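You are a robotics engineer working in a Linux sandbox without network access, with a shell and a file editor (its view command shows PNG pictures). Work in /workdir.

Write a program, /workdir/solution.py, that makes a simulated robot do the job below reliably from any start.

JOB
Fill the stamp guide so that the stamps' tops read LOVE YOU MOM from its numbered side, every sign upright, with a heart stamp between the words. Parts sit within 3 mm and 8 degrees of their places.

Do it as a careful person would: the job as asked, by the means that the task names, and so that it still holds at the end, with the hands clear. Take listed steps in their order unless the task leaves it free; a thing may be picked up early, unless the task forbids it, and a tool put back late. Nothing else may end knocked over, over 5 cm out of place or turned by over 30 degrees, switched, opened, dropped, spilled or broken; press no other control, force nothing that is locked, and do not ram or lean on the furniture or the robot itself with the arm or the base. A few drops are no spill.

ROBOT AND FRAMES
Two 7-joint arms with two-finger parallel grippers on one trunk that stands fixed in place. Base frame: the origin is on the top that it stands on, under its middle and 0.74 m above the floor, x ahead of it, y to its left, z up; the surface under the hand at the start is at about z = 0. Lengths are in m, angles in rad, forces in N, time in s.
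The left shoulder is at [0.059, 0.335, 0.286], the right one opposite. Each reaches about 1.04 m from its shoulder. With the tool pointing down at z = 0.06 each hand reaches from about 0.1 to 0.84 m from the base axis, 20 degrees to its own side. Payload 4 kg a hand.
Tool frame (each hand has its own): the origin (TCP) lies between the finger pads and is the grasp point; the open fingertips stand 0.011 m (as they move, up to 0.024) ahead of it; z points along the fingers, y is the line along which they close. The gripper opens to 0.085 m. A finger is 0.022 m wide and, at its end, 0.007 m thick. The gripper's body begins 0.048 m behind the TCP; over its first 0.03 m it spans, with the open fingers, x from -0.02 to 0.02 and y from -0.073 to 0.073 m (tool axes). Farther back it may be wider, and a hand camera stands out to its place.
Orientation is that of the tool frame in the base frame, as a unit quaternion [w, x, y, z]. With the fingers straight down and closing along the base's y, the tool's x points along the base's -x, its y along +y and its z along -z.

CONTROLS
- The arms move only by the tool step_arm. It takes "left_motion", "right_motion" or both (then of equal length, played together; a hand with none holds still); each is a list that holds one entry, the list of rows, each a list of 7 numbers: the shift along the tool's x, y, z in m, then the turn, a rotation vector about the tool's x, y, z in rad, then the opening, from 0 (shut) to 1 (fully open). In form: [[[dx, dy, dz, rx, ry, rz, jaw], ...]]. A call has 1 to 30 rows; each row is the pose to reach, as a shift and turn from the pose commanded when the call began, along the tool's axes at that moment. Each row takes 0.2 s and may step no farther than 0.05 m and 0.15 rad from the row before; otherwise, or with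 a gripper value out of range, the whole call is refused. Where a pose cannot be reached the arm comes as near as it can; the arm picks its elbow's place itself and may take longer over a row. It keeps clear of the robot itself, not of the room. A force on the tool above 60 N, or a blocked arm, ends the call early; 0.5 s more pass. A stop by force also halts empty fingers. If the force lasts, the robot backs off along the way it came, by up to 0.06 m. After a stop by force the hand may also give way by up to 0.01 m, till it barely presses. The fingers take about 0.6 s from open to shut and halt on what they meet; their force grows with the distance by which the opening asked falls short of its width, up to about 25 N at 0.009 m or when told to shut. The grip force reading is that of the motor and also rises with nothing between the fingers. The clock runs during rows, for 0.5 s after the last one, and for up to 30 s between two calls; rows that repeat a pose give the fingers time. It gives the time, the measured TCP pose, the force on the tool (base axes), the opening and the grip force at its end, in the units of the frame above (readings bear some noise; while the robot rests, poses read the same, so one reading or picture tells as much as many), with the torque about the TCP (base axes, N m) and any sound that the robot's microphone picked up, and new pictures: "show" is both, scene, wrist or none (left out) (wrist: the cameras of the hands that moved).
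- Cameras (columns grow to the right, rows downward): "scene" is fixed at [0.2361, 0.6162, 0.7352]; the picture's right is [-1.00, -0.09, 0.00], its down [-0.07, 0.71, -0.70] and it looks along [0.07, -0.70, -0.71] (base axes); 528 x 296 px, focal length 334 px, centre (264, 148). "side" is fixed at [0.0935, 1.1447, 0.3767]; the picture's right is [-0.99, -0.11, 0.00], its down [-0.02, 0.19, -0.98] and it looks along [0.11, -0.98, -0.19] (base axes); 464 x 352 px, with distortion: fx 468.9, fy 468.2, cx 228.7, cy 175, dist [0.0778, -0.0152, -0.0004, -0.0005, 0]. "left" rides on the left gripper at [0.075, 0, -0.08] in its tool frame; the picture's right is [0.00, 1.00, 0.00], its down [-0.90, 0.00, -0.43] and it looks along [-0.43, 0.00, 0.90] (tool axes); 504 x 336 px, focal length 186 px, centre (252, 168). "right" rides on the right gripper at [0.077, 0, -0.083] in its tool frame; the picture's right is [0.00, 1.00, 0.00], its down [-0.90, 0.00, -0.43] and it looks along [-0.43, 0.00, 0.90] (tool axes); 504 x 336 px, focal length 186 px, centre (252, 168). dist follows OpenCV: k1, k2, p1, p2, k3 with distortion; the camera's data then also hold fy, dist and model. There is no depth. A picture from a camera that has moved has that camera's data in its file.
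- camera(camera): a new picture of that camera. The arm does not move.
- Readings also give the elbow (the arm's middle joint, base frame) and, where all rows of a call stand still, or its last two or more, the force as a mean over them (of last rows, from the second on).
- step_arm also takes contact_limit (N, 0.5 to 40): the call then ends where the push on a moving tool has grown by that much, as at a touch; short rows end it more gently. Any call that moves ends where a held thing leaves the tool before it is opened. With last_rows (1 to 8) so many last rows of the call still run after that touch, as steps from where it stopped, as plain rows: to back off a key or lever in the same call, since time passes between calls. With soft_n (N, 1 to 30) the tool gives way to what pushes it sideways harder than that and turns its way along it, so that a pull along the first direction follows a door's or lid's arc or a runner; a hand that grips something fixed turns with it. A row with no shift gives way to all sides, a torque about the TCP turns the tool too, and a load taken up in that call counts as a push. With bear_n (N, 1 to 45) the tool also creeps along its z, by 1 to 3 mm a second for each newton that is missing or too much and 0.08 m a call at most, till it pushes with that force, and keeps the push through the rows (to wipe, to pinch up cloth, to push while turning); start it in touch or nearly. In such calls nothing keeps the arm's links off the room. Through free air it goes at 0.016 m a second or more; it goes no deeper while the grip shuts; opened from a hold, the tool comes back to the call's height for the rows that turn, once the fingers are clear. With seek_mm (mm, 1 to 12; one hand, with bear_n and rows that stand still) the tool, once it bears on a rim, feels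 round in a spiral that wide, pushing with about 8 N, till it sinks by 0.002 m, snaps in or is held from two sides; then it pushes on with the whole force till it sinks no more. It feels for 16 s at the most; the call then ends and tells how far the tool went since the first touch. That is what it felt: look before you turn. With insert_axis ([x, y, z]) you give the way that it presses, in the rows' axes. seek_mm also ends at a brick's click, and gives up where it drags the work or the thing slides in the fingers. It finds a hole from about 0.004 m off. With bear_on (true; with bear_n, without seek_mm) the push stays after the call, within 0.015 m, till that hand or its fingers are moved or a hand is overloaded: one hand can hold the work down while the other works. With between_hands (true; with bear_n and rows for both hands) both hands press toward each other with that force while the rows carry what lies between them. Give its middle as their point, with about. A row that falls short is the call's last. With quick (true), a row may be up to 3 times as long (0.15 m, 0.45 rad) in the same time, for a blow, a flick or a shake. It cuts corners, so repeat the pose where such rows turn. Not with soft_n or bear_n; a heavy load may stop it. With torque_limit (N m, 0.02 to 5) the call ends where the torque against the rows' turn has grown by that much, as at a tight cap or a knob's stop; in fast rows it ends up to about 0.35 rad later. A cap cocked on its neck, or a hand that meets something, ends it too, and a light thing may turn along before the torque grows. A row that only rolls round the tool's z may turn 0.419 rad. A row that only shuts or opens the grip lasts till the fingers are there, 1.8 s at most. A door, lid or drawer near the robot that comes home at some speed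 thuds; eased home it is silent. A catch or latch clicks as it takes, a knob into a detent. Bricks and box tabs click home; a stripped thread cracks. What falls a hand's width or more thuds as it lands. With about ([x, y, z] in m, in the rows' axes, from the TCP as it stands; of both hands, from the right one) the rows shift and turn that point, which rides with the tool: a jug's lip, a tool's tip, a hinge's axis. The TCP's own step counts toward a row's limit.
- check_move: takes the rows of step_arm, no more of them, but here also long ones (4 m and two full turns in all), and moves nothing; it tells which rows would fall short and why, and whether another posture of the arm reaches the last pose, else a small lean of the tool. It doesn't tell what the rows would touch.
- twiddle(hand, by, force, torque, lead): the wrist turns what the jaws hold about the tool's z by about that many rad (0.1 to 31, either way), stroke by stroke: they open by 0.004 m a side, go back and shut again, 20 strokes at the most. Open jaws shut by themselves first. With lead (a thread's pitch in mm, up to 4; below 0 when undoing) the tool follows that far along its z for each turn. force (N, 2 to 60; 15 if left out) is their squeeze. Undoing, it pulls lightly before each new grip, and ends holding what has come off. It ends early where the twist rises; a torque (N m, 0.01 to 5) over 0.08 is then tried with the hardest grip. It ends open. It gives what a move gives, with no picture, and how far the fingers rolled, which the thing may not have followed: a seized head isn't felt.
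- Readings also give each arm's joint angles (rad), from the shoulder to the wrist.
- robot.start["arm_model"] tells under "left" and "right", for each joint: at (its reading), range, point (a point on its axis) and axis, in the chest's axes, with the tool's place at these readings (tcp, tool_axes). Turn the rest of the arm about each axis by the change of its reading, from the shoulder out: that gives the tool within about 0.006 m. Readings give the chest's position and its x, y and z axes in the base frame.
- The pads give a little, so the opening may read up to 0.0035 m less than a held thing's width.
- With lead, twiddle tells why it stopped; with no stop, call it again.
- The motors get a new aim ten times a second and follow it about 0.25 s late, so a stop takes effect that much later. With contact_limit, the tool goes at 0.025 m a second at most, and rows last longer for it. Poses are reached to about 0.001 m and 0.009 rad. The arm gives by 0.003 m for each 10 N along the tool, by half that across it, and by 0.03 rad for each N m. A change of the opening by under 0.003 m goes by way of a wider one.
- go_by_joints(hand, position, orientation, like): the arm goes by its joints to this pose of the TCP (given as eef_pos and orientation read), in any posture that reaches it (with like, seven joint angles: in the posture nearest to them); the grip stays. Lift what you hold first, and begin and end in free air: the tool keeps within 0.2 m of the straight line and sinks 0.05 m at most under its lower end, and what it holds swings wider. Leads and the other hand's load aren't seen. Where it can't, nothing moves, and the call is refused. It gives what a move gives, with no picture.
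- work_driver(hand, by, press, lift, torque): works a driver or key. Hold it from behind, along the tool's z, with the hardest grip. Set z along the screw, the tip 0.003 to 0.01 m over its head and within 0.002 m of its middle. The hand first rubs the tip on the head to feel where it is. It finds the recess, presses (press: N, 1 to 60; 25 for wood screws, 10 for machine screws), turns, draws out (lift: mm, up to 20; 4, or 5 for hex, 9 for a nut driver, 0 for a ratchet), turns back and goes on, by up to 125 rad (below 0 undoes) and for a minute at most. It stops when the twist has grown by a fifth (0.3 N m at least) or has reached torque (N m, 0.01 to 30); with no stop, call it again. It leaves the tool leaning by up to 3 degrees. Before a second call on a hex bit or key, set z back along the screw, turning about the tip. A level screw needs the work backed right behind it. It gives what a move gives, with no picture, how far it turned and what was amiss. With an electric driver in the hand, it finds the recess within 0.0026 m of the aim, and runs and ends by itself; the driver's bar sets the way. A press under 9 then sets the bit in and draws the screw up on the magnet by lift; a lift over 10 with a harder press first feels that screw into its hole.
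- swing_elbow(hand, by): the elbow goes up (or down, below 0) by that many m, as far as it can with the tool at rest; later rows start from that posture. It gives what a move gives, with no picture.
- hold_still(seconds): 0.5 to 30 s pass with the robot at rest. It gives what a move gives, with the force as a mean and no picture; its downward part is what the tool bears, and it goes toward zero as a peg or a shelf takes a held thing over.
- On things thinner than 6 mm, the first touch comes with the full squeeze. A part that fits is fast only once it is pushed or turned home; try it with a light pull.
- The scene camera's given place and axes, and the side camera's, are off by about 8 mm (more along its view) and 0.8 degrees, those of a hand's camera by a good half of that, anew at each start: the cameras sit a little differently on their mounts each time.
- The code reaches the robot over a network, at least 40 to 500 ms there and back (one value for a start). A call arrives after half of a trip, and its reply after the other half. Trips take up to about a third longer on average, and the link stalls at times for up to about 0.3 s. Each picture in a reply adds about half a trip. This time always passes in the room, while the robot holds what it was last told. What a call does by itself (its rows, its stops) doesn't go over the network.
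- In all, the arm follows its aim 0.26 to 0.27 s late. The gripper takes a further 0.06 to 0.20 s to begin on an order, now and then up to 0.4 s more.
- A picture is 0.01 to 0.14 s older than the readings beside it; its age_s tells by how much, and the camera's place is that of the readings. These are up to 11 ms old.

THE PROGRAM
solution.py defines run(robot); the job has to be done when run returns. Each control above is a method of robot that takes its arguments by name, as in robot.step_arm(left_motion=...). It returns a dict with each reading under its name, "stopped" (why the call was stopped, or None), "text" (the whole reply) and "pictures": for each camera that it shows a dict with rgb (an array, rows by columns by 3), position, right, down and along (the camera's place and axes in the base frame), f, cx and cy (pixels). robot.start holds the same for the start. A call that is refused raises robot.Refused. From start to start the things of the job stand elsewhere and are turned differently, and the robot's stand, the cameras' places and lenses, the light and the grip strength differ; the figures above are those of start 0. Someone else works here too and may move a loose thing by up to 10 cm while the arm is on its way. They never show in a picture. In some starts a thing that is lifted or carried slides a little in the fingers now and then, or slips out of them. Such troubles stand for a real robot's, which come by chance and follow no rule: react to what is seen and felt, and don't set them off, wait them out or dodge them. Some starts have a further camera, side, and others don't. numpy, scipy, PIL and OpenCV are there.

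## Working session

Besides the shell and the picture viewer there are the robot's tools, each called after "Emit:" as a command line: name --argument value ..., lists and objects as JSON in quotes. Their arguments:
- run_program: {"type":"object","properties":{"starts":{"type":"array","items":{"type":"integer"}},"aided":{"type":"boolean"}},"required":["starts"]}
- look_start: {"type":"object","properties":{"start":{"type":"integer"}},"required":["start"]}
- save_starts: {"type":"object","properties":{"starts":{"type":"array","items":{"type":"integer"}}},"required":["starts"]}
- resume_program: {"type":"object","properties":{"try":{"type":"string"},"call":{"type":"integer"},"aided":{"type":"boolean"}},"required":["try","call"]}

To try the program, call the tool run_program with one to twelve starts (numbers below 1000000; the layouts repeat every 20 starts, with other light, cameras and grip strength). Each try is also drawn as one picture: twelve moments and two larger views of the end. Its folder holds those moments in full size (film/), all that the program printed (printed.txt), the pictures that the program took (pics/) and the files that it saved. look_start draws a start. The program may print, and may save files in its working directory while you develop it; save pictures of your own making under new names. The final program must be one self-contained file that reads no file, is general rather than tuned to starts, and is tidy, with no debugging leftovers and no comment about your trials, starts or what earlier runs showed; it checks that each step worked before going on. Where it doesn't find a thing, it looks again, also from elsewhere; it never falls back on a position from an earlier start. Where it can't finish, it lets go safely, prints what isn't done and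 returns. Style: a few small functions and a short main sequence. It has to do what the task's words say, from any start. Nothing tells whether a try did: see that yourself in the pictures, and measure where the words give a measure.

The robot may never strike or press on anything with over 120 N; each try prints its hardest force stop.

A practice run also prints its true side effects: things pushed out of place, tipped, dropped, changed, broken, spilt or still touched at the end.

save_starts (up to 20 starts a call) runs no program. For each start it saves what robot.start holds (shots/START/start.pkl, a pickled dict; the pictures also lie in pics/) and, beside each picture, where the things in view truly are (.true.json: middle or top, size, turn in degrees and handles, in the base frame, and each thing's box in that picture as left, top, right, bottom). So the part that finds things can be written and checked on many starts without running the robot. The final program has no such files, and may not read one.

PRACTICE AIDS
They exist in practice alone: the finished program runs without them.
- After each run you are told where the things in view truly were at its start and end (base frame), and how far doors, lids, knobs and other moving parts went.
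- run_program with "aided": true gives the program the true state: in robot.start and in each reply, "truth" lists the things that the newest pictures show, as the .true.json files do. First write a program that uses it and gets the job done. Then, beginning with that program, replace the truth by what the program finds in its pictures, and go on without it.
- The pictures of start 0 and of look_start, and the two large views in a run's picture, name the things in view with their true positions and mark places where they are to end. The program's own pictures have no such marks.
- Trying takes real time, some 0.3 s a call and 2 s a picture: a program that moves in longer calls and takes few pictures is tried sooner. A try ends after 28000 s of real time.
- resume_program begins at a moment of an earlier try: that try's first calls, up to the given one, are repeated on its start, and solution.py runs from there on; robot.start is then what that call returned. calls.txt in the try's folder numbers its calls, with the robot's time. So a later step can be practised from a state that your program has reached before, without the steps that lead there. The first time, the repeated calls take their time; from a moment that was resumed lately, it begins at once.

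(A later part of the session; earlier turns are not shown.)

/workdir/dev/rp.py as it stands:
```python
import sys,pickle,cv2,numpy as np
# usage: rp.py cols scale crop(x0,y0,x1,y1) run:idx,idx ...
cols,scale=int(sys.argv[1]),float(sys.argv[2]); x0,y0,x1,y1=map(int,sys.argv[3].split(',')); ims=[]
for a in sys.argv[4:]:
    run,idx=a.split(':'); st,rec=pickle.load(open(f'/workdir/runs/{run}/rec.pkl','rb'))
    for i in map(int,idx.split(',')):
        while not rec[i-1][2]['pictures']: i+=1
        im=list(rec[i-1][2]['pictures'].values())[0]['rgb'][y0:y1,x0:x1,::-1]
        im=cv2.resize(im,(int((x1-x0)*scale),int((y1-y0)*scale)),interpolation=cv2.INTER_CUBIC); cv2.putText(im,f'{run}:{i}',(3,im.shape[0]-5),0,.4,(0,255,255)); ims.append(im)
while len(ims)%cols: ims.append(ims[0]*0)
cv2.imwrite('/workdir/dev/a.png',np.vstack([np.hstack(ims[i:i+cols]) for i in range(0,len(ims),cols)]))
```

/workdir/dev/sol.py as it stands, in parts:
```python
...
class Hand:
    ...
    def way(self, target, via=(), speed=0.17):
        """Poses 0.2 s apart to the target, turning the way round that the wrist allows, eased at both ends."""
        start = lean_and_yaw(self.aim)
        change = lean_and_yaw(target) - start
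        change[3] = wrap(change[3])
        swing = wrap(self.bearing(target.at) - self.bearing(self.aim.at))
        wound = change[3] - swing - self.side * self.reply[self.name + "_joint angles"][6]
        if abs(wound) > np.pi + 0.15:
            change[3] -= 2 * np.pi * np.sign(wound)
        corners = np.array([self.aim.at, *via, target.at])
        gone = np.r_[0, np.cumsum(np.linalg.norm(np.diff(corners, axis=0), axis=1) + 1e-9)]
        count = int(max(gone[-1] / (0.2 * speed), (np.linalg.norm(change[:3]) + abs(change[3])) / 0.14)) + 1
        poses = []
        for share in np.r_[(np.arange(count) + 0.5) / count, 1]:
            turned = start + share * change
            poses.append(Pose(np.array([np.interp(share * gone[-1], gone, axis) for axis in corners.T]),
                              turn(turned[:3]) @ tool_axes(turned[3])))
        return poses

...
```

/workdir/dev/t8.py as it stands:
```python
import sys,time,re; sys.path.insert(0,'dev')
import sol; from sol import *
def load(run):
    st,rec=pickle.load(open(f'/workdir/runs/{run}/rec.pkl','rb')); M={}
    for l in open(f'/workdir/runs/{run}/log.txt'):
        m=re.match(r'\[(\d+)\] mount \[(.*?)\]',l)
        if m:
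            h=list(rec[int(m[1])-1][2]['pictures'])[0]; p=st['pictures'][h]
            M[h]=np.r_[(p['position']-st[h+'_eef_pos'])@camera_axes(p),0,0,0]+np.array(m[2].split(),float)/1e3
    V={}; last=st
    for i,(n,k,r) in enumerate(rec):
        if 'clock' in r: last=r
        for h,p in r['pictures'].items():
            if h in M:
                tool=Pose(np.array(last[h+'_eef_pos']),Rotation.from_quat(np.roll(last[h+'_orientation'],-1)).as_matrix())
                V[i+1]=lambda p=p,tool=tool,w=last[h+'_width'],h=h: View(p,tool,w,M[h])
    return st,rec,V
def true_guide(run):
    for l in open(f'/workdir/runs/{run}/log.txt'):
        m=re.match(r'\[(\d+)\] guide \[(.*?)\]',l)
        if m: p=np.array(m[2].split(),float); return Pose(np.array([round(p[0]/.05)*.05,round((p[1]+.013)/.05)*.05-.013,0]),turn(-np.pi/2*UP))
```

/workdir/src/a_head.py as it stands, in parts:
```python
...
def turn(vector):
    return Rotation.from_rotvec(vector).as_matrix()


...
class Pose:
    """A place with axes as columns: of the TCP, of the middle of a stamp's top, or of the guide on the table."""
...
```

Emit:
run_program --starts '[0,2]' --aided true

```text
start 0: the program ran to its end; ended at 733 s after 403 calls; force stops 0; side effects: none; picture: runs/007_start0/film.png
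truly, at the start (base frame, m): letter stamp middle [0.38, 0.177, 0.027], turned 90.0 degrees; letter stamp middle [0.26, -0.203, 0.027], turned -87.0 degrees; letter stamp middle [0.38, 0.287, 0.027], turned 83.0 degrees; letter stamp middle [0.38, -0.203, 0.027], turned -84.0 degrees; heart stamp middle [0.32, 0.177, 0.027], turned -90.0 degrees; letter stamp middle [0.38, -0.313, 0.027], turned -174.0 degrees; letter stamp middle [0.246, 0.29, 0.027], turned 100.0 degrees; letter stamp middle [0.26, -0.313, 0.027], turned -6.0 degrees; heart stamp middle [0.38, 0.232, 0.027], turned -90.0 degrees; letter stamp middle [0.32, -0.258, 0.027], turned -3.0 degrees; letter stamp middle [0.32, 0.232, 0.027], turned 85.0 degrees; letter stamp middle [0.26, 0.177, 0.027], turned 6.0 degrees; letter t stamp middle [0.38, -0.258, 0.027], turned 3.0 degrees; letter r stamp middle [0.32, -0.203, 0.027], turned 172.0 degrees; letter n stamp middle [0.32, 0.287, 0.027], turned -82.0 degrees; letter a stamp middle [0.26, 0.232, 0.027], turned 83.0 degrees
truly, at the end (base frame, m): letter stamp middle [0.3, 0.097, 0.039], turned -90.0 degrees; letter stamp middle [0.3, -0.023, 0.039], turned -90.0 degrees; letter stamp middle [0.3, 0.058, 0.039], turned -90.0 degrees; letter stamp middle [0.3, 0.038, 0.039], turned -90.0 degrees; heart stamp middle [0.3, 0.017, 0.039], turned -90.0 degrees; letter stamp middle [0.3, -0.003, 0.039], turned -90.0 degrees; letter stamp middle [0.246, 0.29, 0.027], turned 100.0 degrees; letter stamp middle [0.3, -0.043, 0.039], turned -90.0 degrees; heart stamp middle [0.3, -0.063, 0.039], turned -90.0 degrees; letter stamp middle [0.3, -0.082, 0.039], turned -90.0 degrees; letter stamp middle [0.3, 0.077, 0.039], turned -91.0 degrees; letter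 stamp middle [0.26, 0.177, 0.027], turned 6.0 degrees; letter s stamp middle [0.32, -0.313, 0.027], turned -97.0 degrees; pink t-shirt middle [0.276, 0.527, 0.032], its own corners (two of the hem, then the upper outer ends) [[0.19, 0.512, 0.002], [0.268, 0.531, 0.001], [0.324, 0.428, 0.001], [0.219, 0.6, 0.001]], the middle of its top edge [0.365, 0.499, 0.002], 20% lying open; letter n stamp middle [0.32, 0.287, 0.027], turned -82.0 degrees; letter t stamp middle [0.38, -0.258, 0.027], turned 3.0 degrees
Not done: slots [11, 12]

start 2: the program ran to its end; ended at 2927 s after 2273 calls; force stops 0; side effects: none; picture: runs/007_start2/film.png
truly, at the start (base frame, m): letter stamp middle [0.43, 0.227, 0.027], turned 90.0 degrees; letter stamp middle [0.31, -0.153, 0.027], turned -87.0 degrees; letter stamp middle [0.43, 0.337, 0.027], turned 83.0 degrees; letter stamp middle [0.43, -0.153, 0.027], turned -84.0 degrees; heart stamp middle [0.378, 0.241, 0.027], turned -50.0 degrees; letter stamp middle [0.43, -0.263, 0.027], turned -174.0 degrees; letter stamp middle [0.31, 0.337, 0.027], turned 100.0 degrees; letter stamp middle [0.31, -0.263, 0.027], turned -6.0 degrees; heart stamp middle [0.43, 0.282, 0.027], turned -90.0 degrees; letter stamp middle [0.37, -0.208, 0.027], turned -3.0 degrees; letter stamp middle [0.37, 0.282, 0.027], turned 85.0 degrees; letter stamp middle [0.298, 0.238, 0.027], turned -177.0 degrees; letter r stamp middle [0.37, -0.153, 0.027], turned 172.0 degrees; letter t stamp middle [0.43, -0.208, 0.027], turned 3.0 degrees; letter d stamp middle [0.31, -0.208, 0.027], turned 89.0 degrees; letter s stamp middle [0.37, -0.263, 0.027], turned -97.0 degrees
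truly, at the end (base frame, m): letter stamp middle [0.35, 0.147, 0.039], turned -90.0 degrees; letter stamp middle [0.35, 0.028, 0.039], turned -90.0 degrees; letter stamp middle [0.35, 0.107, 0.039], turned -90.0 degrees; letter stamp middle [0.35, 0.087, 0.039], turned -89.0 degrees; heart stamp middle [0.35, 0.067, 0.039], turned -90.0 degrees; letter stamp middle [0.35, 0.048, 0.039], turned -90.0 degrees; letter stamp middle [0.31, 0.337, 0.027], turned 100.0 degrees; letter stamp middle [0.35, 0.007, 0.039], turned -90.0 degrees; heart stamp middle [0.433, 0.288, 0.027], turned -88.0 degrees; letter stamp middle [0.37, -0.208, 0.027], turned -3.0 degrees; letter stamp middle [0.35, 0.128, 0.039], turned -90.0 degrees; letter stamp middle [0.298, 0.238, 0.027], turned -177.0 degrees; letter n stamp middle [0.37, 0.337, 0.027], turned -82.0 degrees; letter a stamp middle [0.31, 0.282, 0.027], turned 83.0 degrees; pink t-shirt middle [0.326, 0.577, 0.032], its own corners (two of the hem, then the upper outer ends) [[0.24, 0.562, 0.002], [0.318, 0.581, 0.001], [0.374, 0.478, 0.001], [0.269, 0.65, 0.001]], the middle of its top edge [0.415, 0.549, 0.002], 20% lying open; letter s stamp middle [0.37, -0.263, 0.027], turned -97.0 degrees
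Not done: slots [4, 9, 10, 11, 12]
```

```bash
cd /workdir; for r in 007_start0 007_start2; do echo == $r; grep -E "TROUBLE|PICK|check_move|HELD|INS|SEEK|FORGET|Error|reach|left the" runs/$r/log.txt | cut -c1-230 | head -62; done
```

```text
== 007_start0
[34]   see *99 *99 L97NEW[0.38  0.177 0.046] A96 V95NEW[0.38  0.287 0.046] N98NEW[0.32  0.287 0.046] M93 O96NEW[0.246 0.29  0.046] FORGET O[0.32  0.232 0.046]
[36] PICK L [0.38   0.1773 0.046 ] 89.9211 left open 0.03 lean [ 0.   -0.    0.   -1.57] goal [0.3002 0.097  0.058 ]
[46] HELD [-0.2774  0.0145  0.    ] [ 0.  -0.7 -0. ] 0.9746
[51] INS True -0.6992
[56] PICK O [0.3198 0.232  0.046 ] 85.1125 left open 0.03 lean [ 0.   -0.    0.   -1.66] goal [0.3003 0.077  0.058 ]
[66] HELD [ 0.2597 -0.3015  0.    ] [ 0.  -1.4  0.9] 0.9604
[69] INS True -0.3019
[74] PICK V [0.3797 0.2869 0.046 ] 82.2637 left open 0.03 lean [ 0.   -0.    0.   -1.71] goal [0.3004 0.057  0.058 ]
[84] HELD [ 0.1264 -0.1257  0.    ] [-0.  -3.6 -0.3] 0.9409
[91] INS True -0.3986
[97] PICK E [ 0.379  -0.2029  0.046 ] -83.893 right open 0.03 lean [ 0.   -0.    0.   -1.46] goal [0.3004 0.037  0.058 ]
[105] HELD [-0.0662  0.2305 -0.    ] [-0.   3.8  1. ] 0.9568
[111] INS False -0.6038
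[111] TROUBLE the stamp did not go into its slot
[120]   see R96 M95 T98 D98 FORGET O[ 0.26  -0.204  0.046]
[123]   see V99 *99 *99 L98 A99 O98 E92NEW[0.39  0.038 0.046] FORGET M[0.26  0.177 0.046]
[127] PICK E [0.3902 0.0384 0.046 ] -88.9857 left open 0.03 lean [ 0.   -0.    0.    1.59] goal [0.3004 0.037  0.058 ]
[135] HELD [-0.307 -0.148  0.   ] [-0.  -2.5 -0. ] 0.9552
[143] INS True -0.5978
[148] PICK * [0.32   0.1772 0.046 ] -88.603 left open 0.03 lean [ 0.  -0.   0.   1.6] goal [0.3005 0.017  0.058 ]
[156] HELD [-0.0474 -0.2554  0.    ] [ 0.  -1.9  1.6] 0.9889
[160] INS True -0.7002
[166] PICK Y [ 0.3797 -0.3123  0.046 ] -174.1323 right open 0.03 lean [ 0.   -0.    0.   -3.04] goal [ 0.3006 -0.003   0.058 ]
[175] HELD [-0.3738  0.0066  0.    ] [ 0.   3.2 -1. ] 0.9423
[177] TROUBLE something is in the way above the slot
[193] PICK Y [ 0.3916 -0.0044  0.046 ] -89.9823 left open 0.03 lean [ 0.   -0.    0.    1.57] goal [ 0.3006 -0.003   0.058 ]
[201] HELD [ 0.2109 -0.1581 -0.    ] [ 0.  -2.8 -0.2] 0.9679
[207] INS True -0.6973
[213] PICK O [ 0.261  -0.2026  0.046 ] -86.0417 right open 0.03 lean [-0.01  0.17  0.   -3.07] goal [ 0.3714 -0.2027  0.046 ]
[228] PICK O [ 0.3713 -0.2017  0.046 ] -55.8775 right open 0.03 lean [ 0.   -0.    0.   -0.98] goal [ 0.3007 -0.023   0.058 ]
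[236] HELD [0.0958 0.2678 0.    ] [-0.   4.1  0.5] 0.9494
[243] INS True -0.5031
[248] PICK U [ 0.2604 -0.313   0.046 ] -5.3541 right open 0.03 lean [ 0.02  0.17 -0.    3.05] goal [ 0.3719 -0.3127  0.046 ]
[263] PICK U [ 0.3718 -0.3116  0.046 ] -5.0817 right open 0.03 lean [ 0.   -0.    0.    3.05] goal [ 0.3008 -0.043   0.058 ]
[271] HELD [-0.5902  0.0454 -0.    ] [ 0.  -2.3  1.6] 0.9649
[279] INS True -0.702
[282]   see U99NEW[ 0.3   -0.043  0.058] *97 Y99 O99 V97 E94 FORGET *[ 0.316 -0.101  0.058]
[286] PICK * [0.3801 0.232  0.046 ] -89.7371 left open 0.03 lean [ 0.   -0.    0.    1.58] goal [ 0.3009 -0.063   0.058 ]
[294] HELD [0.0591 0.0559 0.    ] [-0.  -3.2  1. ] 0.9904
[298] INS True -0.6984
[304] PICK M [ 0.3198 -0.2581  0.046 ] -2.9376 right open 0.03 lean [ 0.   -0.    0.    3.09] goal [ 0.3009 -0.083   0.058 ]
[312] HELD [-0.272   0.1332 -0.    ] [ 0.  -4.8  0.1] 0.9576
[319] INS True 12.0981
[320] SEEK -0.9019
[326]   ## check_move None ['left hand would fall short: row 10 (row 10: joint 4 at its end (1 is at the shoulder); short by 0.023 m and 5.236 rad; another posture of the arm reaches the last pose)']
[327]   ## check_move None ['left hand would fall short: row 10 (row 10: joint 4 at its end (1 is at the shoulder); short by 0.023 m and 5.236 rad; another posture of the arm reaches the last pose)']
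[328]   ## check_move None ['left hand would fall short: row 10 (row 10: joint 4 at its end (1 is at the shoulder); short by 0.023 m and 5.236 rad; another posture of the arm reaches the last pose)']
[329]   ## check_move None ['left hand would fall short: row 10 (row 10: joint 4 at its end (1 is at the shoulder); short by 0.023 m and 5.236 rad; another posture of the arm reaches the last pose)']
[330]   ## check_move None ['left hand would fall short: row 10 (row 10: joint 4 at its end (1 is at the shoulder); short by 0.023 m and 5.236 rad; another posture of the arm reaches the last pose)']
[331]   ## check_move None ['left hand would fall short: row 10 (row 10: joint 4 at its end (1 is at the shoulder); short by 0.023 m and 5.236 rad; another posture of the arm reaches the last pose)']
[332]   ## check_move None ['left hand would fall short: row 10 (row 10: joint 4 at its end (1 is at the shoulder); short by 0.023 m and 5.236 rad; another posture of the arm reaches the last pose)']
[333]   ## check_move None ['left hand would fall short: row 10 (row 10: joint 4 at its end (1 is at the shoulder); short by 0.023 m and 5.236 rad; another posture of the arm reaches the last pose)']
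[334]   ## check_move None ['left hand would fall short: row 10 (row 10: joint 4 at its end (1 is at the shoulder); short by 0.023 m and 5.236 rad; another posture of the arm reaches the last pose)']
[335]   ## check_move None ['left hand would fall short: row 10 (row 10: joint 4 at its end (1 is at the shoulder); short by 0.023 m and 5.236 rad; another posture of the arm reaches the last pose)']
[336]   ## check_move None ['left hand would fall short: row 10 (row 10: joint 4 at its end (1 is at the shoulder); short by 0.023 m and 5.236 rad; another posture of the arm reaches the last pose)']
[337]   ## check_move None ['left hand would fall short: row 10 (row 10: joint 4 at its end (1 is at the shoulder); short by 0.023 m and 5.236 rad; another posture of the arm reaches the last pose)']
[337] TROUBLE there is no room to grip a stamp
[339]   see D98 T97 R97 FORGET S[ 0.321 -0.312  0.046]
[344]   see *99 V99 U97 O98 O99 A99 E95 Y98 L95 FORGET M[0.26  0.177 0.046]
[347]   ## check_move None ['left hand would fall short: row 10 (row 10: joint 4, 7 at its end (1 is at the shoulder); short by 0.01 m and 5.707 rad; another posture of the arm reaches the last pose)']
[348]   ## check_move None ['left hand would fall short: row 10 (row 10: joint 4, 7 at its end (1 is at the shoulder); short by 0.01 m and 5.707 rad; another posture of the arm reaches the last pose)']
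[349]   ## check_move None ['left hand would fall short: row 10 (row 10: joint 4, 7 at its end (1 is at the shoulder); short by 0.01 m and 5.707 rad; another posture of the arm reaches the last pose)']
== 007_start2
[37]   ## check_move None ['left hand would fall short: row 9 (row 9: joint 6, 7 at its end (1 is at the shoulder); short by 0.0 m and 0.052 rad; another posture of the arm reaches the last pose)']
[39] PICK L [0.4298 0.227  0.046 ] 90.3127 left open 0.03 lean [ 0.   -0.    0.    1.58] goal [0.3497 0.1471 0.058 ]
[48] HELD [-0.3786  0.2297  0.    ] [-0.   0.2 -0.9] 0.9619
[52] INS True -0.7001
[57]   ## check_move None ['left hand would fall short: row 8 (row 8: joint 6, 7 at its end (1 is at the shoulder); short by 0.002 m and 0.838 rad; another posture of the arm reaches the last pose)']
[58]   ## check_move None ['left hand would fall short: row 9 (row 9: joint 6, 7 at its end (1 is at the shoulder); short by 0.002 m and 0.157 rad; another posture of the arm reaches the last pose)']
[59]   ## check_move None ['left hand would fall short: row 9 (row 9: joint 6, 7 at its end (1 is at the shoulder); short by 0.002 m and 0.157 rad; another posture of the arm reaches the last pose)']
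[60]   ## check_move None ['left hand would fall short: row 9 (row 9: joint 6, 7 at its end (1 is at the shoulder); short by 0.002 m and 0.157 rad; another posture of the arm reaches the last pose)']
[61]   ## check_move None ['left hand would fall short: row 9 (row 9: joint 6, 7 at its end (1 is at the shoulder); short by 0.002 m and 0.157 rad; another posture of the arm reaches the last pose)']
[62]   ## check_move None ['left hand would fall short: row 9 (row 9: joint 6, 7 at its end (1 is at the shoulder); short by 0.002 m and 0.157 rad; another posture of the arm reaches the last pose)']
[64] PICK O [0.3697 0.2819 0.046 ] 85.2744 left open 0.03 lean [ 0.   -0.    0.   -1.65] goal [0.4295 0.2273 0.046 ]
[79] PICK O [0.4296 0.2277 0.046 ] -4.1017 left open 0.03 lean [ 0.   -0.    0.    3.07] goal [0.3498 0.1271 0.058 ]
[87] HELD [ 0.897   0.1682 -0.    ] [-0.  -1.4  0.1] 0.9808
[94] INS True 0.6008
[99] PICK V [0.4292 0.3375 0.046 ] 83.5997 left open 0.03 lean [ 0.   -0.    0.   -1.68] goal [0.3498 0.1071 0.058 ]
[109] HELD [0.1739 0.1304 0.    ] [-0.  -2.7  0.5] 0.9558
[114] INS True -0.2989
[120] PICK E [ 0.4296 -0.1527  0.046 ] -84.5673 right open 0.03 lean [ 0.   -0.    0.   -1.48] goal [0.3499 0.0871 0.058 ]
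[128] HELD [ 0.0634 -0.1614 -0.    ] [-0.   1.5  1.2] 0.9525
[136] INS False -0.6006
[136] TROUBLE the stamp did not go into its slot
[148]   see *100 *99 L96 A96 V94 O97 M95 FORGET E[0.26  0.088 0.046]
[172]   ## step_arm None ["left hand out of reach, approached as far as the arm can: row 8 (row 8: the arm would meet the robot's body; short by 0.013 m and 0.017 rad)"]
[172] TROUBLE the left hand fell short
[183]   ## check_move None ['left hand would fall short: row 4 (row 4: joint 1 at its end (1 is at the shoulder); short by 0.018 m and 0.017 rad; another posture of the arm reaches the last pose)']
[184]   ## check_move None ['left hand would fall short: row 8, 9 (row 8: joint 1, 7 at its end (1 is at the shoulder); short by 0.011 m and 0.105 rad; another posture of the arm reaches the last pose)']
[187] PICK E [0.2596 0.0873 0.046 ] -87.9553 right open 0.03 lean [ 0.   -0.    0.   -1.54] goal [0.3499 0.0871 0.058 ]
[195] HELD [-0.1125 -0.182  -0.    ] [ 0.  -0.6  0.5] 0.9722
[199] INS True -0.6965
[205] PICK * [0.3779 0.2412 0.046 ] -49.6238 left open 0.03 lean [ 0.   -0.    0.    2.28] goal [0.3499 0.0671 0.058 ]
[213] HELD [-0.2635  0.3179 -0.    ] [-0.   0.3  0.4] 0.9722
[216] INS True -0.6015
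[222] PICK Y [ 0.4298 -0.2627  0.046 ] -173.7829 right open 0.03 lean [ 0.   -0.    0.   -3.03] goal [0.35   0.0471 0.058 ]
[231] HELD [ 0.323  -0.3758  0.    ] [ 0.   3.  -0.1] 0.9339
[234] INS True -0.7985
[239] PICK O [ 0.3096 -0.1526  0.046 ] -86.6962 right open 0.03 lean [ 0.   -0.    0.   -1.51] goal [0.35   0.0271 0.058 ]
[247] HELD [ 0.0198 -0.0308  0.    ] [0.  2.7 0.4] 0.9659
[253] INS True -0.3006
[258] PICK U [ 0.3098 -0.2625  0.046 ] -5.4291 right open 0.03 lean [ 0.   -0.    0.    3.05] goal [0.3501 0.0071 0.058 ]
[266] HELD [-0.9104  0.0457 -0.    ] [-0.   0.2 -0.4] 0.9745
[272] INS True 11.5005
[273] SEEK -0.5995
[280]   ## check_move None ['left hand would fall short: row 5 (row 5: joint 1 at its end (1 is at the shoulder); short by 0.072 m and 0.0 rad; another posture of the arm reaches the last pose)']
[282]   ## check_move None ['left hand would fall short: row 7, 8 (row 7: joint 1 at its end (1 is at the shoulder); short by 0.02 m and 0.122 rad; another posture of the arm reaches the last pose)']
[284] PICK * [0.4297 0.2824 0.046 ] -90.3422 left open 0.03 lean [ 0.   -0.    0.    3.14] goal [0.4294 0.2873 0.046 ]
[299]   ## check_move None ['left hand would fall short: row 4, 5 (row 4: joint 1 at its end (1 is at the shoulder); short by 0.005 m and 0.017 rad; another posture of the arm reaches the last pose)']
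[301]   ## check_move None ['left hand would fall short: row 9, 10, 11, 12 (row 9: joint 1, 7 at its end (1 is at the shoulder); short by 0.008 m and 1.414 rad; another posture of the arm reaches the last pose)']
[303] PICK * [0.4297 0.2861 0.046 ] -89.8184 left open 0.03 lean [ 0.   -0.    0.   -3.14] goal [0.4294 0.2873 0.046 ]
[318]   ## check_move None ['left hand would fall short: row 4, 5 (row 4: joint 1 at its end (1 is at the shoulder); short by 0.008 m and 0.035 rad; another posture of the arm reaches the last pose)']
[320]   ## check_move None ['left hand would fall short: row 9, 10, 11, 12 (row 9: joint 1, 7 at its end (1 is at the shoulder); short by 0.008 m and 1.431 rad; another posture of the arm reaches the last pose)']
[322] PICK * [0.43  0.288 0.046] -89.2619 left open 0.03 lean [ 0.   -0.    0.   -3.13] goal [0.4294 0.2873 0.046 ]
[337]   ## check_move None ['left hand would fall short: row 4, 5 (row 4: joint 1 at its end (1 is at the shoulder); short by 0.007 m and 0.035 rad; another posture of the arm reaches the last pose)']
[339]   ## check_move None ['left hand would fall short: row 9, 10, 11, 12 (row 9: joint 1, 7 at its end (1 is at the shoulder); short by 0.008 m and 1.431 rad; another posture of the arm reaches the last pose)']
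[341] PICK * [0.4307 0.2875 0.046 ] -89.0323 left open 0.03 lean [ 0.   -0.    0.   -3.12] goal [0.4294 0.2873 0.046 ]
[356]   ## check_move None ['left hand would fall short: row 4, 5 (row 4: joint 1 at its end (1 is at the shoulder); short by 0.008 m and 0.035 rad; another posture of the arm reaches the last pose)']
[358]   ## check_move None ['left hand would fall short: row 9, 10, 11, 12 (row 9: joint 1, 7 at its end (1 is at the shoulder); short by 0.008 m and 1.431 rad; another posture of the arm reaches the last pose)']
[360] PICK * [0.4296 0.2875 0.046 ] -89.0319 left open 0.03 lean [ 0.   -0.    0.   -3.12] goal [0.4294 0.2873 0.046 ]
[375]   ## check_move None ['left hand would fall short: row 4, 5 (row 4: joint 1 at its end (1 is at the shoulder); short by 0.008 m and 0.035 rad; another posture of the arm reaches the last pose)']
[377]   ## check_move None ['left hand would fall short: row 9, 10, 11, 12 (row 9: joint 1, 7 at its end (1 is at the shoulder); short by 0.008 m and 1.431 rad; another posture of the arm reaches the last pose)']
[379] PICK * [0.4297 0.2865 0.046 ] -88.1153 left open 0.03 lean [ 0.   -0.    0.   -3.11] goal [0.4294 0.2873 0.046 ]
[394]   ## check_move None ['left hand would fall short: row 4, 5 (row 4: joint 1 at its end (1 is at the shoulder); short by 0.007 m and 0.035 rad; another posture of the arm reaches the last pose)']
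[396]   ## check_move None ['left hand would fall short: row 9, 10, 11, 12 (row 9: joint 1, 7 at its end (1 is at the shoulder); short by 0.008 m and 1.431 rad; another posture of the arm reaches the last pose)']
```

```bash
cd /workdir && f(){ sed -n "/^\[$2\]/,/^\[$3\]/p" runs/$1/log.txt | cut -c1-150; echo; }; f 007_start0 105 112; f 007_start0 175 178; f 007_start0 304 321; f 007_start2 258 274; python3 - <<'E'
import pickle,numpy as np
np.set_printoptions(precision=3,suppress=True)
st,rec=pickle.load(open('runs/007_start0/rec.pkl','rb'))
m=st['arm_model']
for h in ('left','right'):
    print(m[h].keys() if isinstance(m[h],dict) else type(m[h]))
    print(m[h])
E
```

```text
[105]   mv r 236.7 [0.3003 0.037  0.1124] e [-0.   0.   0.3] ly [-0.   -0.   -1.56] w 0.0161 F [0.2, 0.2, -0.4] q [-0.401, 1.805, 0.305, 0.812, 0.311]
[105] HELD [-0.0662  0.2305 -0.    ] [-0.   3.8  1. ] 0.9568
[106]   mv r 237.9 [0.3006 0.0361 0.1121] e [ 0.1  0.1 -0.1] ly [-0.   -0.   -1.56] w 0.0161 F [0.2, 1.0, -0.7] q [-0.401, 1.808, 0.305, 0.81, 0.311]
[107]   mv r 240.1 [0.2996 0.0359 0.076 ] e [-0.9 -0.1 -1.4] ly [-0.   -0.   -1.56] w 0.0161 F [-0.1, 0.0, 0.5] q [-0.37, 1.845, 0.342, 0.714, 0.279]
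[108]   mv r 241.2 [0.3012 0.0363 0.0767] e [ 0.2  0.4 -0.4] ly [-0.   -0.   -1.57] w 0.0161 F [0.2, 0.9, -0.2] q [-0.368, 1.841, 0.34, 0.716, 0.276]
[109]   mv r 242.4 [0.2998 0.036  0.0767] e [-0.6  0.4 -0.3] ly [-0.   -0.   -1.57] w 0.0161 F [-0.3, 0.6, 0.2] q [-0.368, 1.843, 0.34, 0.714, 0.274]
[110]   mv r 243.6 [0.3011 0.0364 0.0766] e [ 0.3  0.9 -0.3] ly [-0.   -0.   -1.57] w 0.0161 F [-0.9, -0.2, -0.3] q [-0.368, 1.841, 0.34, 0.716, 0.276
[111]   mv r 245.0 [0.3004 0.0363 0.0616] e [-0.5  0.6  2.4] ly [-0.   -0.   -1.57] w 0.0161 F [-1.0, -1.0, 2.4] q [-0.353, 1.854, 0.356, 0.675, 0.262
[111] INS False -0.6038
[111] TROUBLE the stamp did not go into its slot
[112]   mv r 246.8 [0.3011 0.0359 0.1119] e [ 0.4  0.  -0.1] ly [-0.   -0.   -1.57] w 0.0161 F [-0.2, 0.4, 0.2] q [-0.4, 1.808, 0.305, 0.808, 0.305]

[175]   mv r 363.9 [ 0.3014 -0.0032  0.1125] e [ 0.7 -0.1  0.3] ly [ 0.   -0.   -1.57] w 0.016 F [-0.1, 0.2, -0.4] q [-0.703, 1.909, 0.531, 0.82, 0.13
[175] HELD [-0.3738  0.0066  0.    ] [ 0.   3.2 -1. ] 0.9423
[176]   mv r 365.2 [ 0.3004 -0.0022  0.1124] e [ 0.3 -0.   0.1] ly [ 0.   -0.   -1.57] w 0.016 F [-0.2, -0.2, -0.7] q [-0.703, 1.909, 0.531, 0.82, 0.1
[177]   ## step_arm stopped in row 3 (right hand): the force on the tool changed by as much as was asked; the commanded pose now lies on the row's lin
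[177]   mv r 367.6 [ 0.3003 -0.0016  0.0809] e [0.1 0.6 4.1] ly [ 0.   -0.   -1.57] w 0.016 F [0.0, -0.2, 1.5] q [-0.648, 1.939, 0.585, 0.738, 0.084]
[177] TROUBLE something is in the way above the slot
[178]   mv r 369.0 [ 0.3012 -0.002   0.1107] e [ 0.9 -0.4 -1.3] ly [ 0.   -0.   -1.57] w 0.016 F [0.4, 0.0, 0.8] q [-0.695, 1.909, 0.529, 0.815, 0.134

[304] PICK M [ 0.3198 -0.2581  0.046 ] -2.9376 right open 0.03 lean [ 0.   -0.    0.    3.09] goal [ 0.3009 -0.083   0.058 ]
[305]   mv r 596.0 [ 0.3201 -0.2572  0.113 ] e [0.3 0.9 1. ] ly [-0.    0.01  3.08] w 0.0299 F [-0.9, 0.2, -0.7] q [-0.162, 2.332, 0.087, 0.55, -0.422
[306]   mv r 597.3 [ 0.3186 -0.2566  0.0822] e [-1.2  1.5  0.7] ly [ 0.01 -0.    3.09] w 0.0299 F [-0.3, -0.1, 0.4] q [-0.145, 2.382, 0.112, 0.403, -0
[307]   mv r 598.4 [ 0.3187 -0.2566  0.0825] e [-0.8  1.1  0.8] ly [ 0.01 -0.    3.09] w 0.0299 F [0.2, -0.5, 0.0] q [-0.145, 2.382, 0.112, 0.403, -0.
[307]   see T98 R98 S98 D96 M96NEW[ 0.32  -0.258  0.046]
[308]   mv r 601.2 [ 0.3194 -0.2575  0.052 ] e [-1.   0.6  0.5] ly [-0.   -0.    3.09] w 0.0299 F [0.2, 0.2, 0.4] q [-0.091, 2.412, 0.154, 0.276, -0.4
[309]   mv r 602.6 [ 0.3194 -0.2576  0.0522] e [-0.7  0.3  0.6] ly [-0.  -0.   3.1] w 0.0161 F [-0.1, -0.5, -0.7] q [-0.091, 2.412, 0.154, 0.276, -0.4
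[310]   mv r 604.6 [ 0.3198 -0.2568  0.1123] e [-0.1  1.   0.3] ly [-0.   -0.    3.09] w 0.0161 F [-0.6, -0.2, 0.0] q [-0.161, 2.339, 0.087, 0.536, -0
[311]   mv r 608.4 [ 0.3008 -0.0832  0.1117] e [-0.1 -0.2 -0.3] ly [-0.    0.    1.58] w 0.0161 F [-1.4, -0.1, -0.1] q [0.257, 2.128, -0.162, 0.642, -
[312]   mv r 609.5 [ 0.3011 -0.0831  0.1117] e [ 0.2 -0.1 -0.2] ly [-0.    0.01  1.58] w 0.0161 F [0.6, 0.3, -0.3] q [0.255, 2.126, -0.166, 0.646, -2.
[312] HELD [-0.272   0.1332 -0.    ] [ 0.  -4.8  0.1] 0.9576
[313]   mv r 610.8 [ 0.3011 -0.0831  0.1117] e [ 0.1 -0.9 -0.2] ly [-0.    0.01  1.58] w 0.0161 F [0.8, 0.6, -0.5] q [0.255, 2.126, -0.166, 0.646, -2.
[314]   mv r 611.9 [ 0.3022 -0.082   0.1121] e [ 1.1 -0.4  0.3] ly [-0.    0.01  1.58] w 0.0161 F [0.9, -0.3, -0.2] q [0.255, 2.121, -0.166, 0.648, -2
[315]   mv r 613.1 [ 0.3007 -0.0822  0.1107] e [ 0.1 -0.5 -1.2] ly [-0.    0.01  1.58] w 0.0161 F [0.3, -0.2, -0.2] q [0.253, 2.124, -0.168, 0.644, -2
[316]   mv r 615.1 [ 0.3008 -0.0824  0.0796] e [ 0.2 -0.6  0.2] ly [-0.    0.    1.58] w 0.0161 F [-0.4, 0.0, -1.3] q [0.225, 2.157, -0.204, 0.539, -2
[317]   mv r 616.3 [ 0.3009 -0.0811  0.0794] e [ 0.   0.5 -0.1] ly [-0.    0.01  1.58] w 0.0161 F [0.8, -0.1, -0.6] q [0.227, 2.155, -0.206, 0.539, -2
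[318]   mv r 617.4 [ 0.301  -0.0823  0.0795] e [-0.1 -0.1  0.1] ly [-0.    0.01  1.58] w 0.0161 F [-0.2, -0.4, 0.1] q [0.225, 2.157, -0.206, 0.538, -2
[319]   ## step_arm stopped in row 2 (right hand): the force on the tool changed by as much as was asked; the commanded pose now lies on the row's lin
[319]   mv r 618.6 [ 0.3024 -0.0816  0.0763] e [ 1.3  0.6 15.1] ly [0.   0.   1.58] w 0.0161 F [-0.3, 1.3, 0.9] q [0.223, 2.157, -0.211, 0.527, -2.138
[319] INS True 12.0981
[320]   ## step_arm stopped in row 2 (right hand): it sank and bears again, or is held from two sides; the commanded pose is now the measured one ['th
[320]   mv r 627.1 [ 0.2994 -0.0817  0.0633] e [ -3.   -0.1 -13. ] ly [-0.   -0.02  1.57] w 0.0161 F [-0.1, 0.5, -0.2] q [0.237, 2.189, -0.225, 0.459,
[320] SEEK -0.9019
[321]   mv r 628.5 [ 0.2991 -0.0817  0.0633] e [-0.3  0.   0. ] ly [-0.   -0.02  1.57] w 0.0262 F [-0.2, 0.1, 0.2] q [0.237, 2.189, -0.225, 0.459, -2.

[258] PICK U [ 0.3098 -0.2625  0.046 ] -5.4291 right open 0.03 lean [ 0.   -0.    0.    3.05] goal [0.3501 0.0071 0.058 ]
[259]   mv r 486.0 [ 0.3105 -0.2621  0.1121] e [0.7 0.4 0.1] ly [-0.   -0.    3.05] w 0.0299 F [-0.3, 0.2, 0.4] q [0.74, 2.393, -0.363, 0.564, 0.072]
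[260]   mv r 487.3 [ 0.3099 -0.2629  0.0819] e [ 0.1 -0.4  0.4] ly [-0.    0.    3.05] w 0.0299 F [0.3, -0.3, 0.4] q [0.621, 2.431, -0.508, 0.45, 0.21
[261]   mv r 488.3 [ 0.3097 -0.2627  0.0818] e [-0.1 -0.1  0.2] ly [-0.   -0.    3.05] w 0.0299 F [0.0, -0.2, -0.2] q [0.618, 2.433, -0.51, 0.447, 0.2
[261]   see S98 R99 U98NEW[ 0.31  -0.263  0.046] D97 M98
[262]   mv r 491.1 [ 0.309  -0.2632  0.0517] e [-0.9 -0.6  0.2] ly [-0.    0.    3.04] w 0.0299 F [0.9, 0.1, 0.5] q [0.454, 2.463, -0.661, 0.319, 0.34
[263]   mv r 492.3 [ 0.3094 -0.2629  0.052 ] e [-0.3 -0.2  0.4] ly [-0.   -0.    3.04] w 0.0157 F [0.0, -1.1, -0.3] q [0.456, 2.461, -0.66, 0.323, 0.3
[264]   mv r 494.6 [ 0.3103 -0.2619  0.1132] e [0.7 0.9 1.2] ly [-0.   -0.    3.04] w 0.0157 F [0.1, 0.3, -0.3] q [0.735, 2.391, -0.347, 0.567, 0.047]
[265]   mv r 499.3 [0.3518 0.0076 0.1117] e [ 1.7  0.5 -0.3] ly [-0.    0.    1.57] w 0.0157 F [0.3, -0.2, 0.0] q [0.988, 1.813, -0.724, 1.005, -1.756
[266]   mv r 500.3 [0.3515 0.0077 0.1119] e [ 1.   0.5 -0. ] ly [-0.    0.    1.58] w 0.0157 F [-0.7, 0.3, 0.0] q [0.988, 1.815, -0.724, 1.005, -1.756
[266] HELD [-0.9104  0.0457 -0.    ] [-0.   0.2 -0.4] 0.9745
[267]   mv r 501.5 [0.3502 0.0075 0.1119] e [ 0.5  0.3 -0. ] ly [-0.    0.    1.58] w 0.0157 F [0.5, -0.1, -0.2] q [1.004, 1.819, -0.735, 1.011, -1.74
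[268]   mv r 503.4 [0.351  0.0065 0.0793] e [ 1.2 -0.8  0.1] ly [-0.    0.    1.58] w 0.0157 F [-0.4, 0.7, 0.0] q [0.949, 1.848, -0.794, 0.941, -1.702
[269]   mv r 504.5 [0.3493 0.008  0.0792] e [-0.1 -0.1 -0. ] ly [-0.    0.    1.58] w 0.0157 F [-0.6, -0.5, -0.6] q [0.949, 1.848, -0.794, 0.941, -1.7
[270]   mv r 505.5 [0.3494 0.0079 0.0792] e [-0.7  0.1 -0. ] ly [-0.    0.    1.58] w 0.0157 F [-0.3, -0.1, -0.2] q [0.949, 1.848, -0.794, 0.941, -1.7
[271]   mv r 506.6 [0.3508 0.0081 0.0792] e [ 0.3  0.4 -0. ] ly [-0.    0.    1.58] w 0.0157 F [-0.8, 1.0, -0.6] q [0.948, 1.845, -0.794, 0.942, -1.70
[272]   ## step_arm stopped in row 2 (right hand): the force on the tool changed by as much as was asked; the commanded pose now lies on the row's lin
[272]   mv r 507.8 [0.3499 0.0087 0.0755] e [-0.7  0.9 14.5] ly [-0.    0.    1.58] w 0.0157 F [-0.1, 0.3, 0.5] q [0.941, 1.848, -0.799, 0.934, -1.702
[272] INS True 11.5005
[273]   ## step_arm stopped in row 2 (right hand): it sank and bears again, or is held from two sides; the commanded pose is now the measured one ['th
[273]   mv r 515.5 [0.3492 0.0061 0.0634] e [ -0.7  -2.6 -12.1] ly [ 0.02 -0.01  1.58] w 0.0157 F [0.5, 1.1, 1.6] q [0.904, 1.888, -0.838, 0.867, -1.6
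[273] SEEK -0.5995
[274]   mv r 517.0 [0.3493 0.0059 0.0633] e [ 0.1 -0.2 -0.1] ly [ 0.02 -0.01  1.58] w 0.026 F [0.0, -0.2, 1.2] q [0.904, 1.888, -0.838, 0.867, -1.658]

dict_keys(['at', 'range', 'point', 'axis', 'slides', 'tcp', 'tool_axes'])
{'at': [-0.20159, 0.25063, -0.70284, 1.65143, 0.16703, 1.30079, 2.61049], 'range': [[-3.05433, 3.05433], [-2.19911, 2.19911], [-3.05433, 3.05433], [0.03491, 2.53073], [-3.05433, 3.05433], [-2.04204, 2.04204], [-3.05433, 3.05433]], 'point': [[0.06, 0.33, -0.1283], [0.0589, 0.3353, 0.0], [0.1088, 0.352, 0.2038], [0.157, 0.3568, 0.4087], [0.3273, 0.2496, 0.3541], [0.4153, 0.1978, 0.3259], [0.4152, 0.1976, 0.1584]], 'axis': [[0.0, 0.0, -1.0], [-0.2002, 0.9797, 0.0], [0.243, 0.0497, 0.9688], [0.4608, 0.8729, -0.1603], [0.8313, -0.4878, -0.2666], [0.5061, 0.8625, -0.0001], [0.0, -0.0001, -1.0]], 'slides': [False, False, False, False, False, False, False], 'tcp': [0.4152, 0.1976, 0.0164], 'tool_axes': [[-1.0, -0.0004, 0.0], [-0.0004, 1.0, -0.0001], [0.0, -0.0001, -1.0]]}
dict_keys(['at', 'range', 'point', 'axis', 'slides', 'tcp', 'tool_axes'])
{'at': [-0.00314, 0.35901, -0.63635, 1.58616, 0.22044, 1.26885, 2.47313], 'range': [[-3.05433, 3.05433], [-2.19911, 2.19911], [-3.05433, 3.05433], [0.03491, 2.53073], [-3.05433, 3.05433], [-2.04204, 2.04204], [-3.05433, 3.05433]], 'point': [[0.06, -0.33, -0.1283], [0.06, -0.3354, 0.0], [0.1339, -0.342, 0.197], [0.2043, -0.3371, 0.3953], [0.3569, -0.2086, 0.3347], [0.4362, -0.1457, 0.3033], [0.4361, -0.1455, 0.1358]], 'axis': [[0.0, 0.0, 1.0], [0.0031, 1.0, 0.0], [-0.3514, 0.0011, -0.9362], [-0.5539, 0.806, 0.2089], [-0.7493, -0.5919, 0.297], [-0.6199, 0.7847, 0.0001], [-0.0003, -0.0003, 1.0]], 'slides': [False, False, False, False, False, False, False], 'tcp': [0.4362, -0.1455, -0.0063], 'tool_axes':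 [[-1.0, -0.0002, -0.0003], [-0.0002, 1.0, 0.0003], [0.0003, 0.0003, -1.0]]}
```

```bash
cd /workdir && export OMP_NUM_THREADS=1 OPENBLAS_NUM_THREADS=1 && cat > dev/t12.py <<'E'
from t8 import *
def P(r,h): return Pose(np.array(r[h+'_eef_pos']),Rotation.from_quat(np.roll(r[h+'_orientation'],-1)).as_matrix())
W,H=1500,260; ims=[]
def plot(series,lo,hi,title,lines):
    im=np.full((H,W,3),255,np.uint8); n=len(series)
    for v in lines: y=int(H-(v-lo)/(hi-lo)*H); cv2.line(im,(0,y),(W,y),(200,200,200))
    for k,c in enumerate([(0,0,255),(0,160,0),(255,0,0),(0,0,0),(200,0,200),(0,200,200),(200,200,0)][:series.shape[1]]):
        pts=np.c_[np.arange(n)*W/n,H-(series[:,k]-lo)/(hi-lo)*H].astype(np.int32); cv2.polylines(im,[pts],False,c,1,cv2.LINE_AA)
    cv2.putText(im,title,(3,12),0,.45,(0,0,0)); cv2.rectangle(im,(0,0),(W-1,H-1),(0,0,0)); ims.append(im)
for run,h,N in (('007_start0','left',330),('007_start0','right',319),('007_start2','left',330)):
    st,rec=pickle.load(open(f'runs/{run}/rec.pkl','rb')); aim=P(st,h); E=[];Q=[]
    for n,k,r in rec[:N]:
        if n!='step_arm' or h+'_motion' not in k: continue
        row=np.array(k[h+'_motion'][0][-1]); t=P(r,h); new=aim@Pose(row[:3],turn(row[3:6]))
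        if r['stopped'] and 'measured one' in r['stopped'] or 'out of reach' in r['text']: aim=t
        elif r['stopped']:
            d=new.at-aim.at; d/=np.linalg.norm(d); aim=Pose(aim.at+d*((t.at-aim.at)@d),new.axes)
        else: aim=new
        E.append(np.r_[(t.at-aim.at)*1e3]); Q.append(r[h+'_joint angles'])
    E=np.array(E); plot(E,-4,4,run+h,range(-3,4)); print(run,h,E.mean(0),E.std(0),[np.corrcoef(E[:-l,0],E[l:,0])[0,1].round(2) for l in (1,2,3,5,8)])
    if h=='left' : plot(np.array(Q),-3.3,3.3,'q',(-3.05,0,3.05))
cv2.imwrite('dev/a.png',np.vstack(ims))
E
python3 dev/t12.py
```

```text
007_start0 left [-1.3976 -0.0742 -0.2581] [1.7279 0.9638 1.0274] [np.float64(0.91), np.float64(0.88), np.float64(0.88), np.float64(0.86), np.float64(0.8)]
007_start0 right [-0.0151  0.7407 -0.0889] [0.9517 0.9135 1.1022] [np.float64(0.71), np.float64(0.58), np.float64(0.51), np.float64(0.43), np.float64(0.24)]
007_start2 left [ 0.0884 -0.5363  0.0799] [1.2716 0.9843 1.3706] [np.float64(0.83), np.float64(0.76), np.float64(0.74), np.float64(0.71), np.float64(0.65)]
```

View /workdir/dev/a.png

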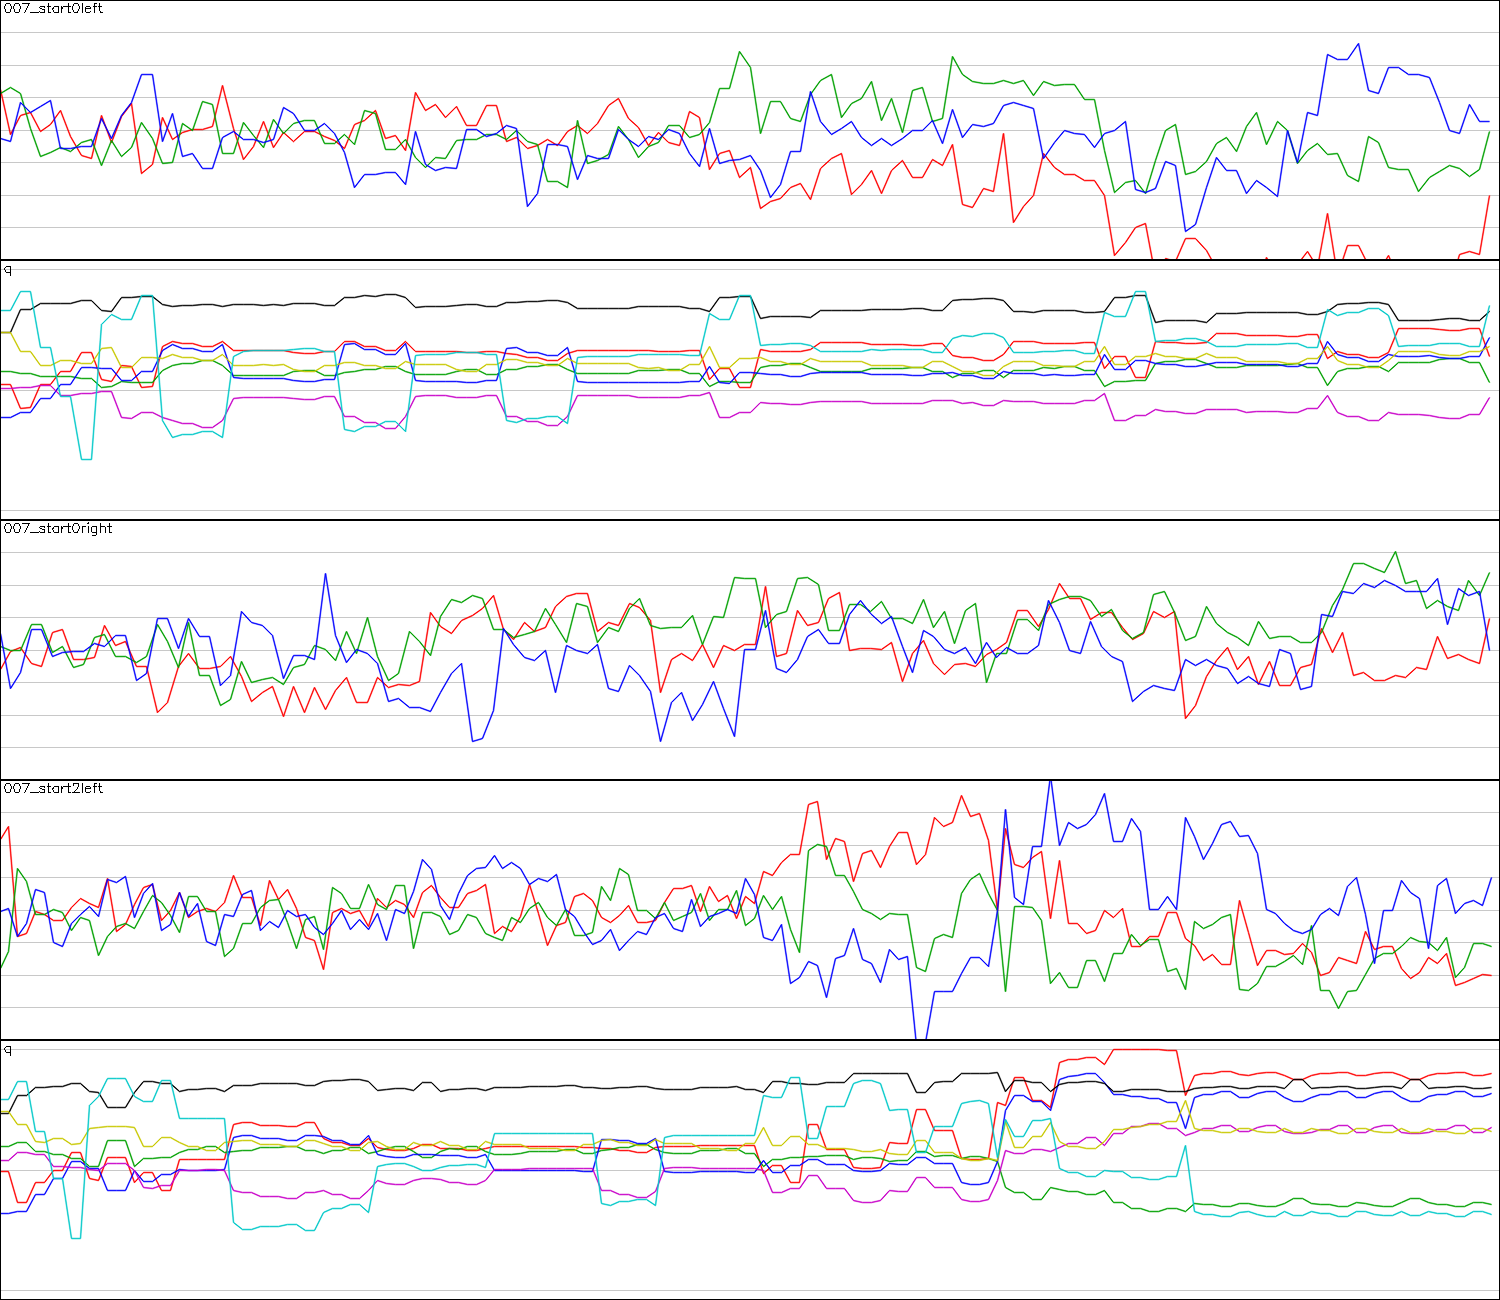

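```bash
cd /workdir && grep -h FORGET runs/006_start0/log.txt | sed 's/.*\] *see/&/' | cut -c1-140 | head -12; grep -n "0.316 -0.101" runs/007_start0/log.txt | cut -c1-200; python3 dev/rp.py 3 1.3 0,0,504,336 007_start0:34,120,123,339,271 007_start2:148
```

```text
[55]   see R97 T97 Y95 U96 D96 E91 M94 O96 FORGET S[ 0.32  -0.313  0.046]
[60]   see *98 *98 A98 L94NEW[0.3   0.097 0.058] O97 FORGET M[0.26  0.177 0.046]
[83]   see *98 *97 A98 L97 O97 FORGET M[0.26  0.177 0.046]
[85]   see *98 *98 A98 V96 M95NEW[0.26  0.177 0.046] N95 O96 FORGET O[0.32  0.232 0.046]
[113]   see T97 R97 Y96 E91 U95 D96 M94 O97 FORGET S[ 0.32  -0.313  0.046]
[171]   see L98 *98 *98 A97 O97NEW[0.211 0.078 0.046] FORGET M[0.26  0.177 0.046]
[193]   see T97 R97 E91 Y96 U96 M94 O96 D96 FORGET S[ 0.32  -0.313  0.046]
[198]   see *98 A98 *98 L95 O98NEW[0.208 0.076 0.046] FORGET M[0.26  0.177 0.046]
[242]   see T97 Y97 U96 R97 D96 M95 O95 FORGET E[ 0.38  -0.203  0.046] FORGET S[ 0.32  -0.313  0.046]
[270]   see *98 L99 *98 A98 O97 FORGET M[0.26  0.177 0.046]
[293]   see T95 Y96 D97 R97 U96 M94 O95 S92 FORGET E[ 0.38  -0.202  0.046]
[298]   see *98 *98 A98 L95 O96NEW[0.21  0.077 0.046] FORGET M[0.26  0.177 0.046]
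304:[246]   see *98 E97 Y99 V98 O98NEW[ 0.3   -0.023  0.058] O98 *90NEW[ 0.316 -0.101  0.058]
346:[282]   see U99NEW[ 0.3   -0.043  0.058] *97 Y99 O99 V97 E94 FORGET *[ 0.316 -0.101  0.058]
```

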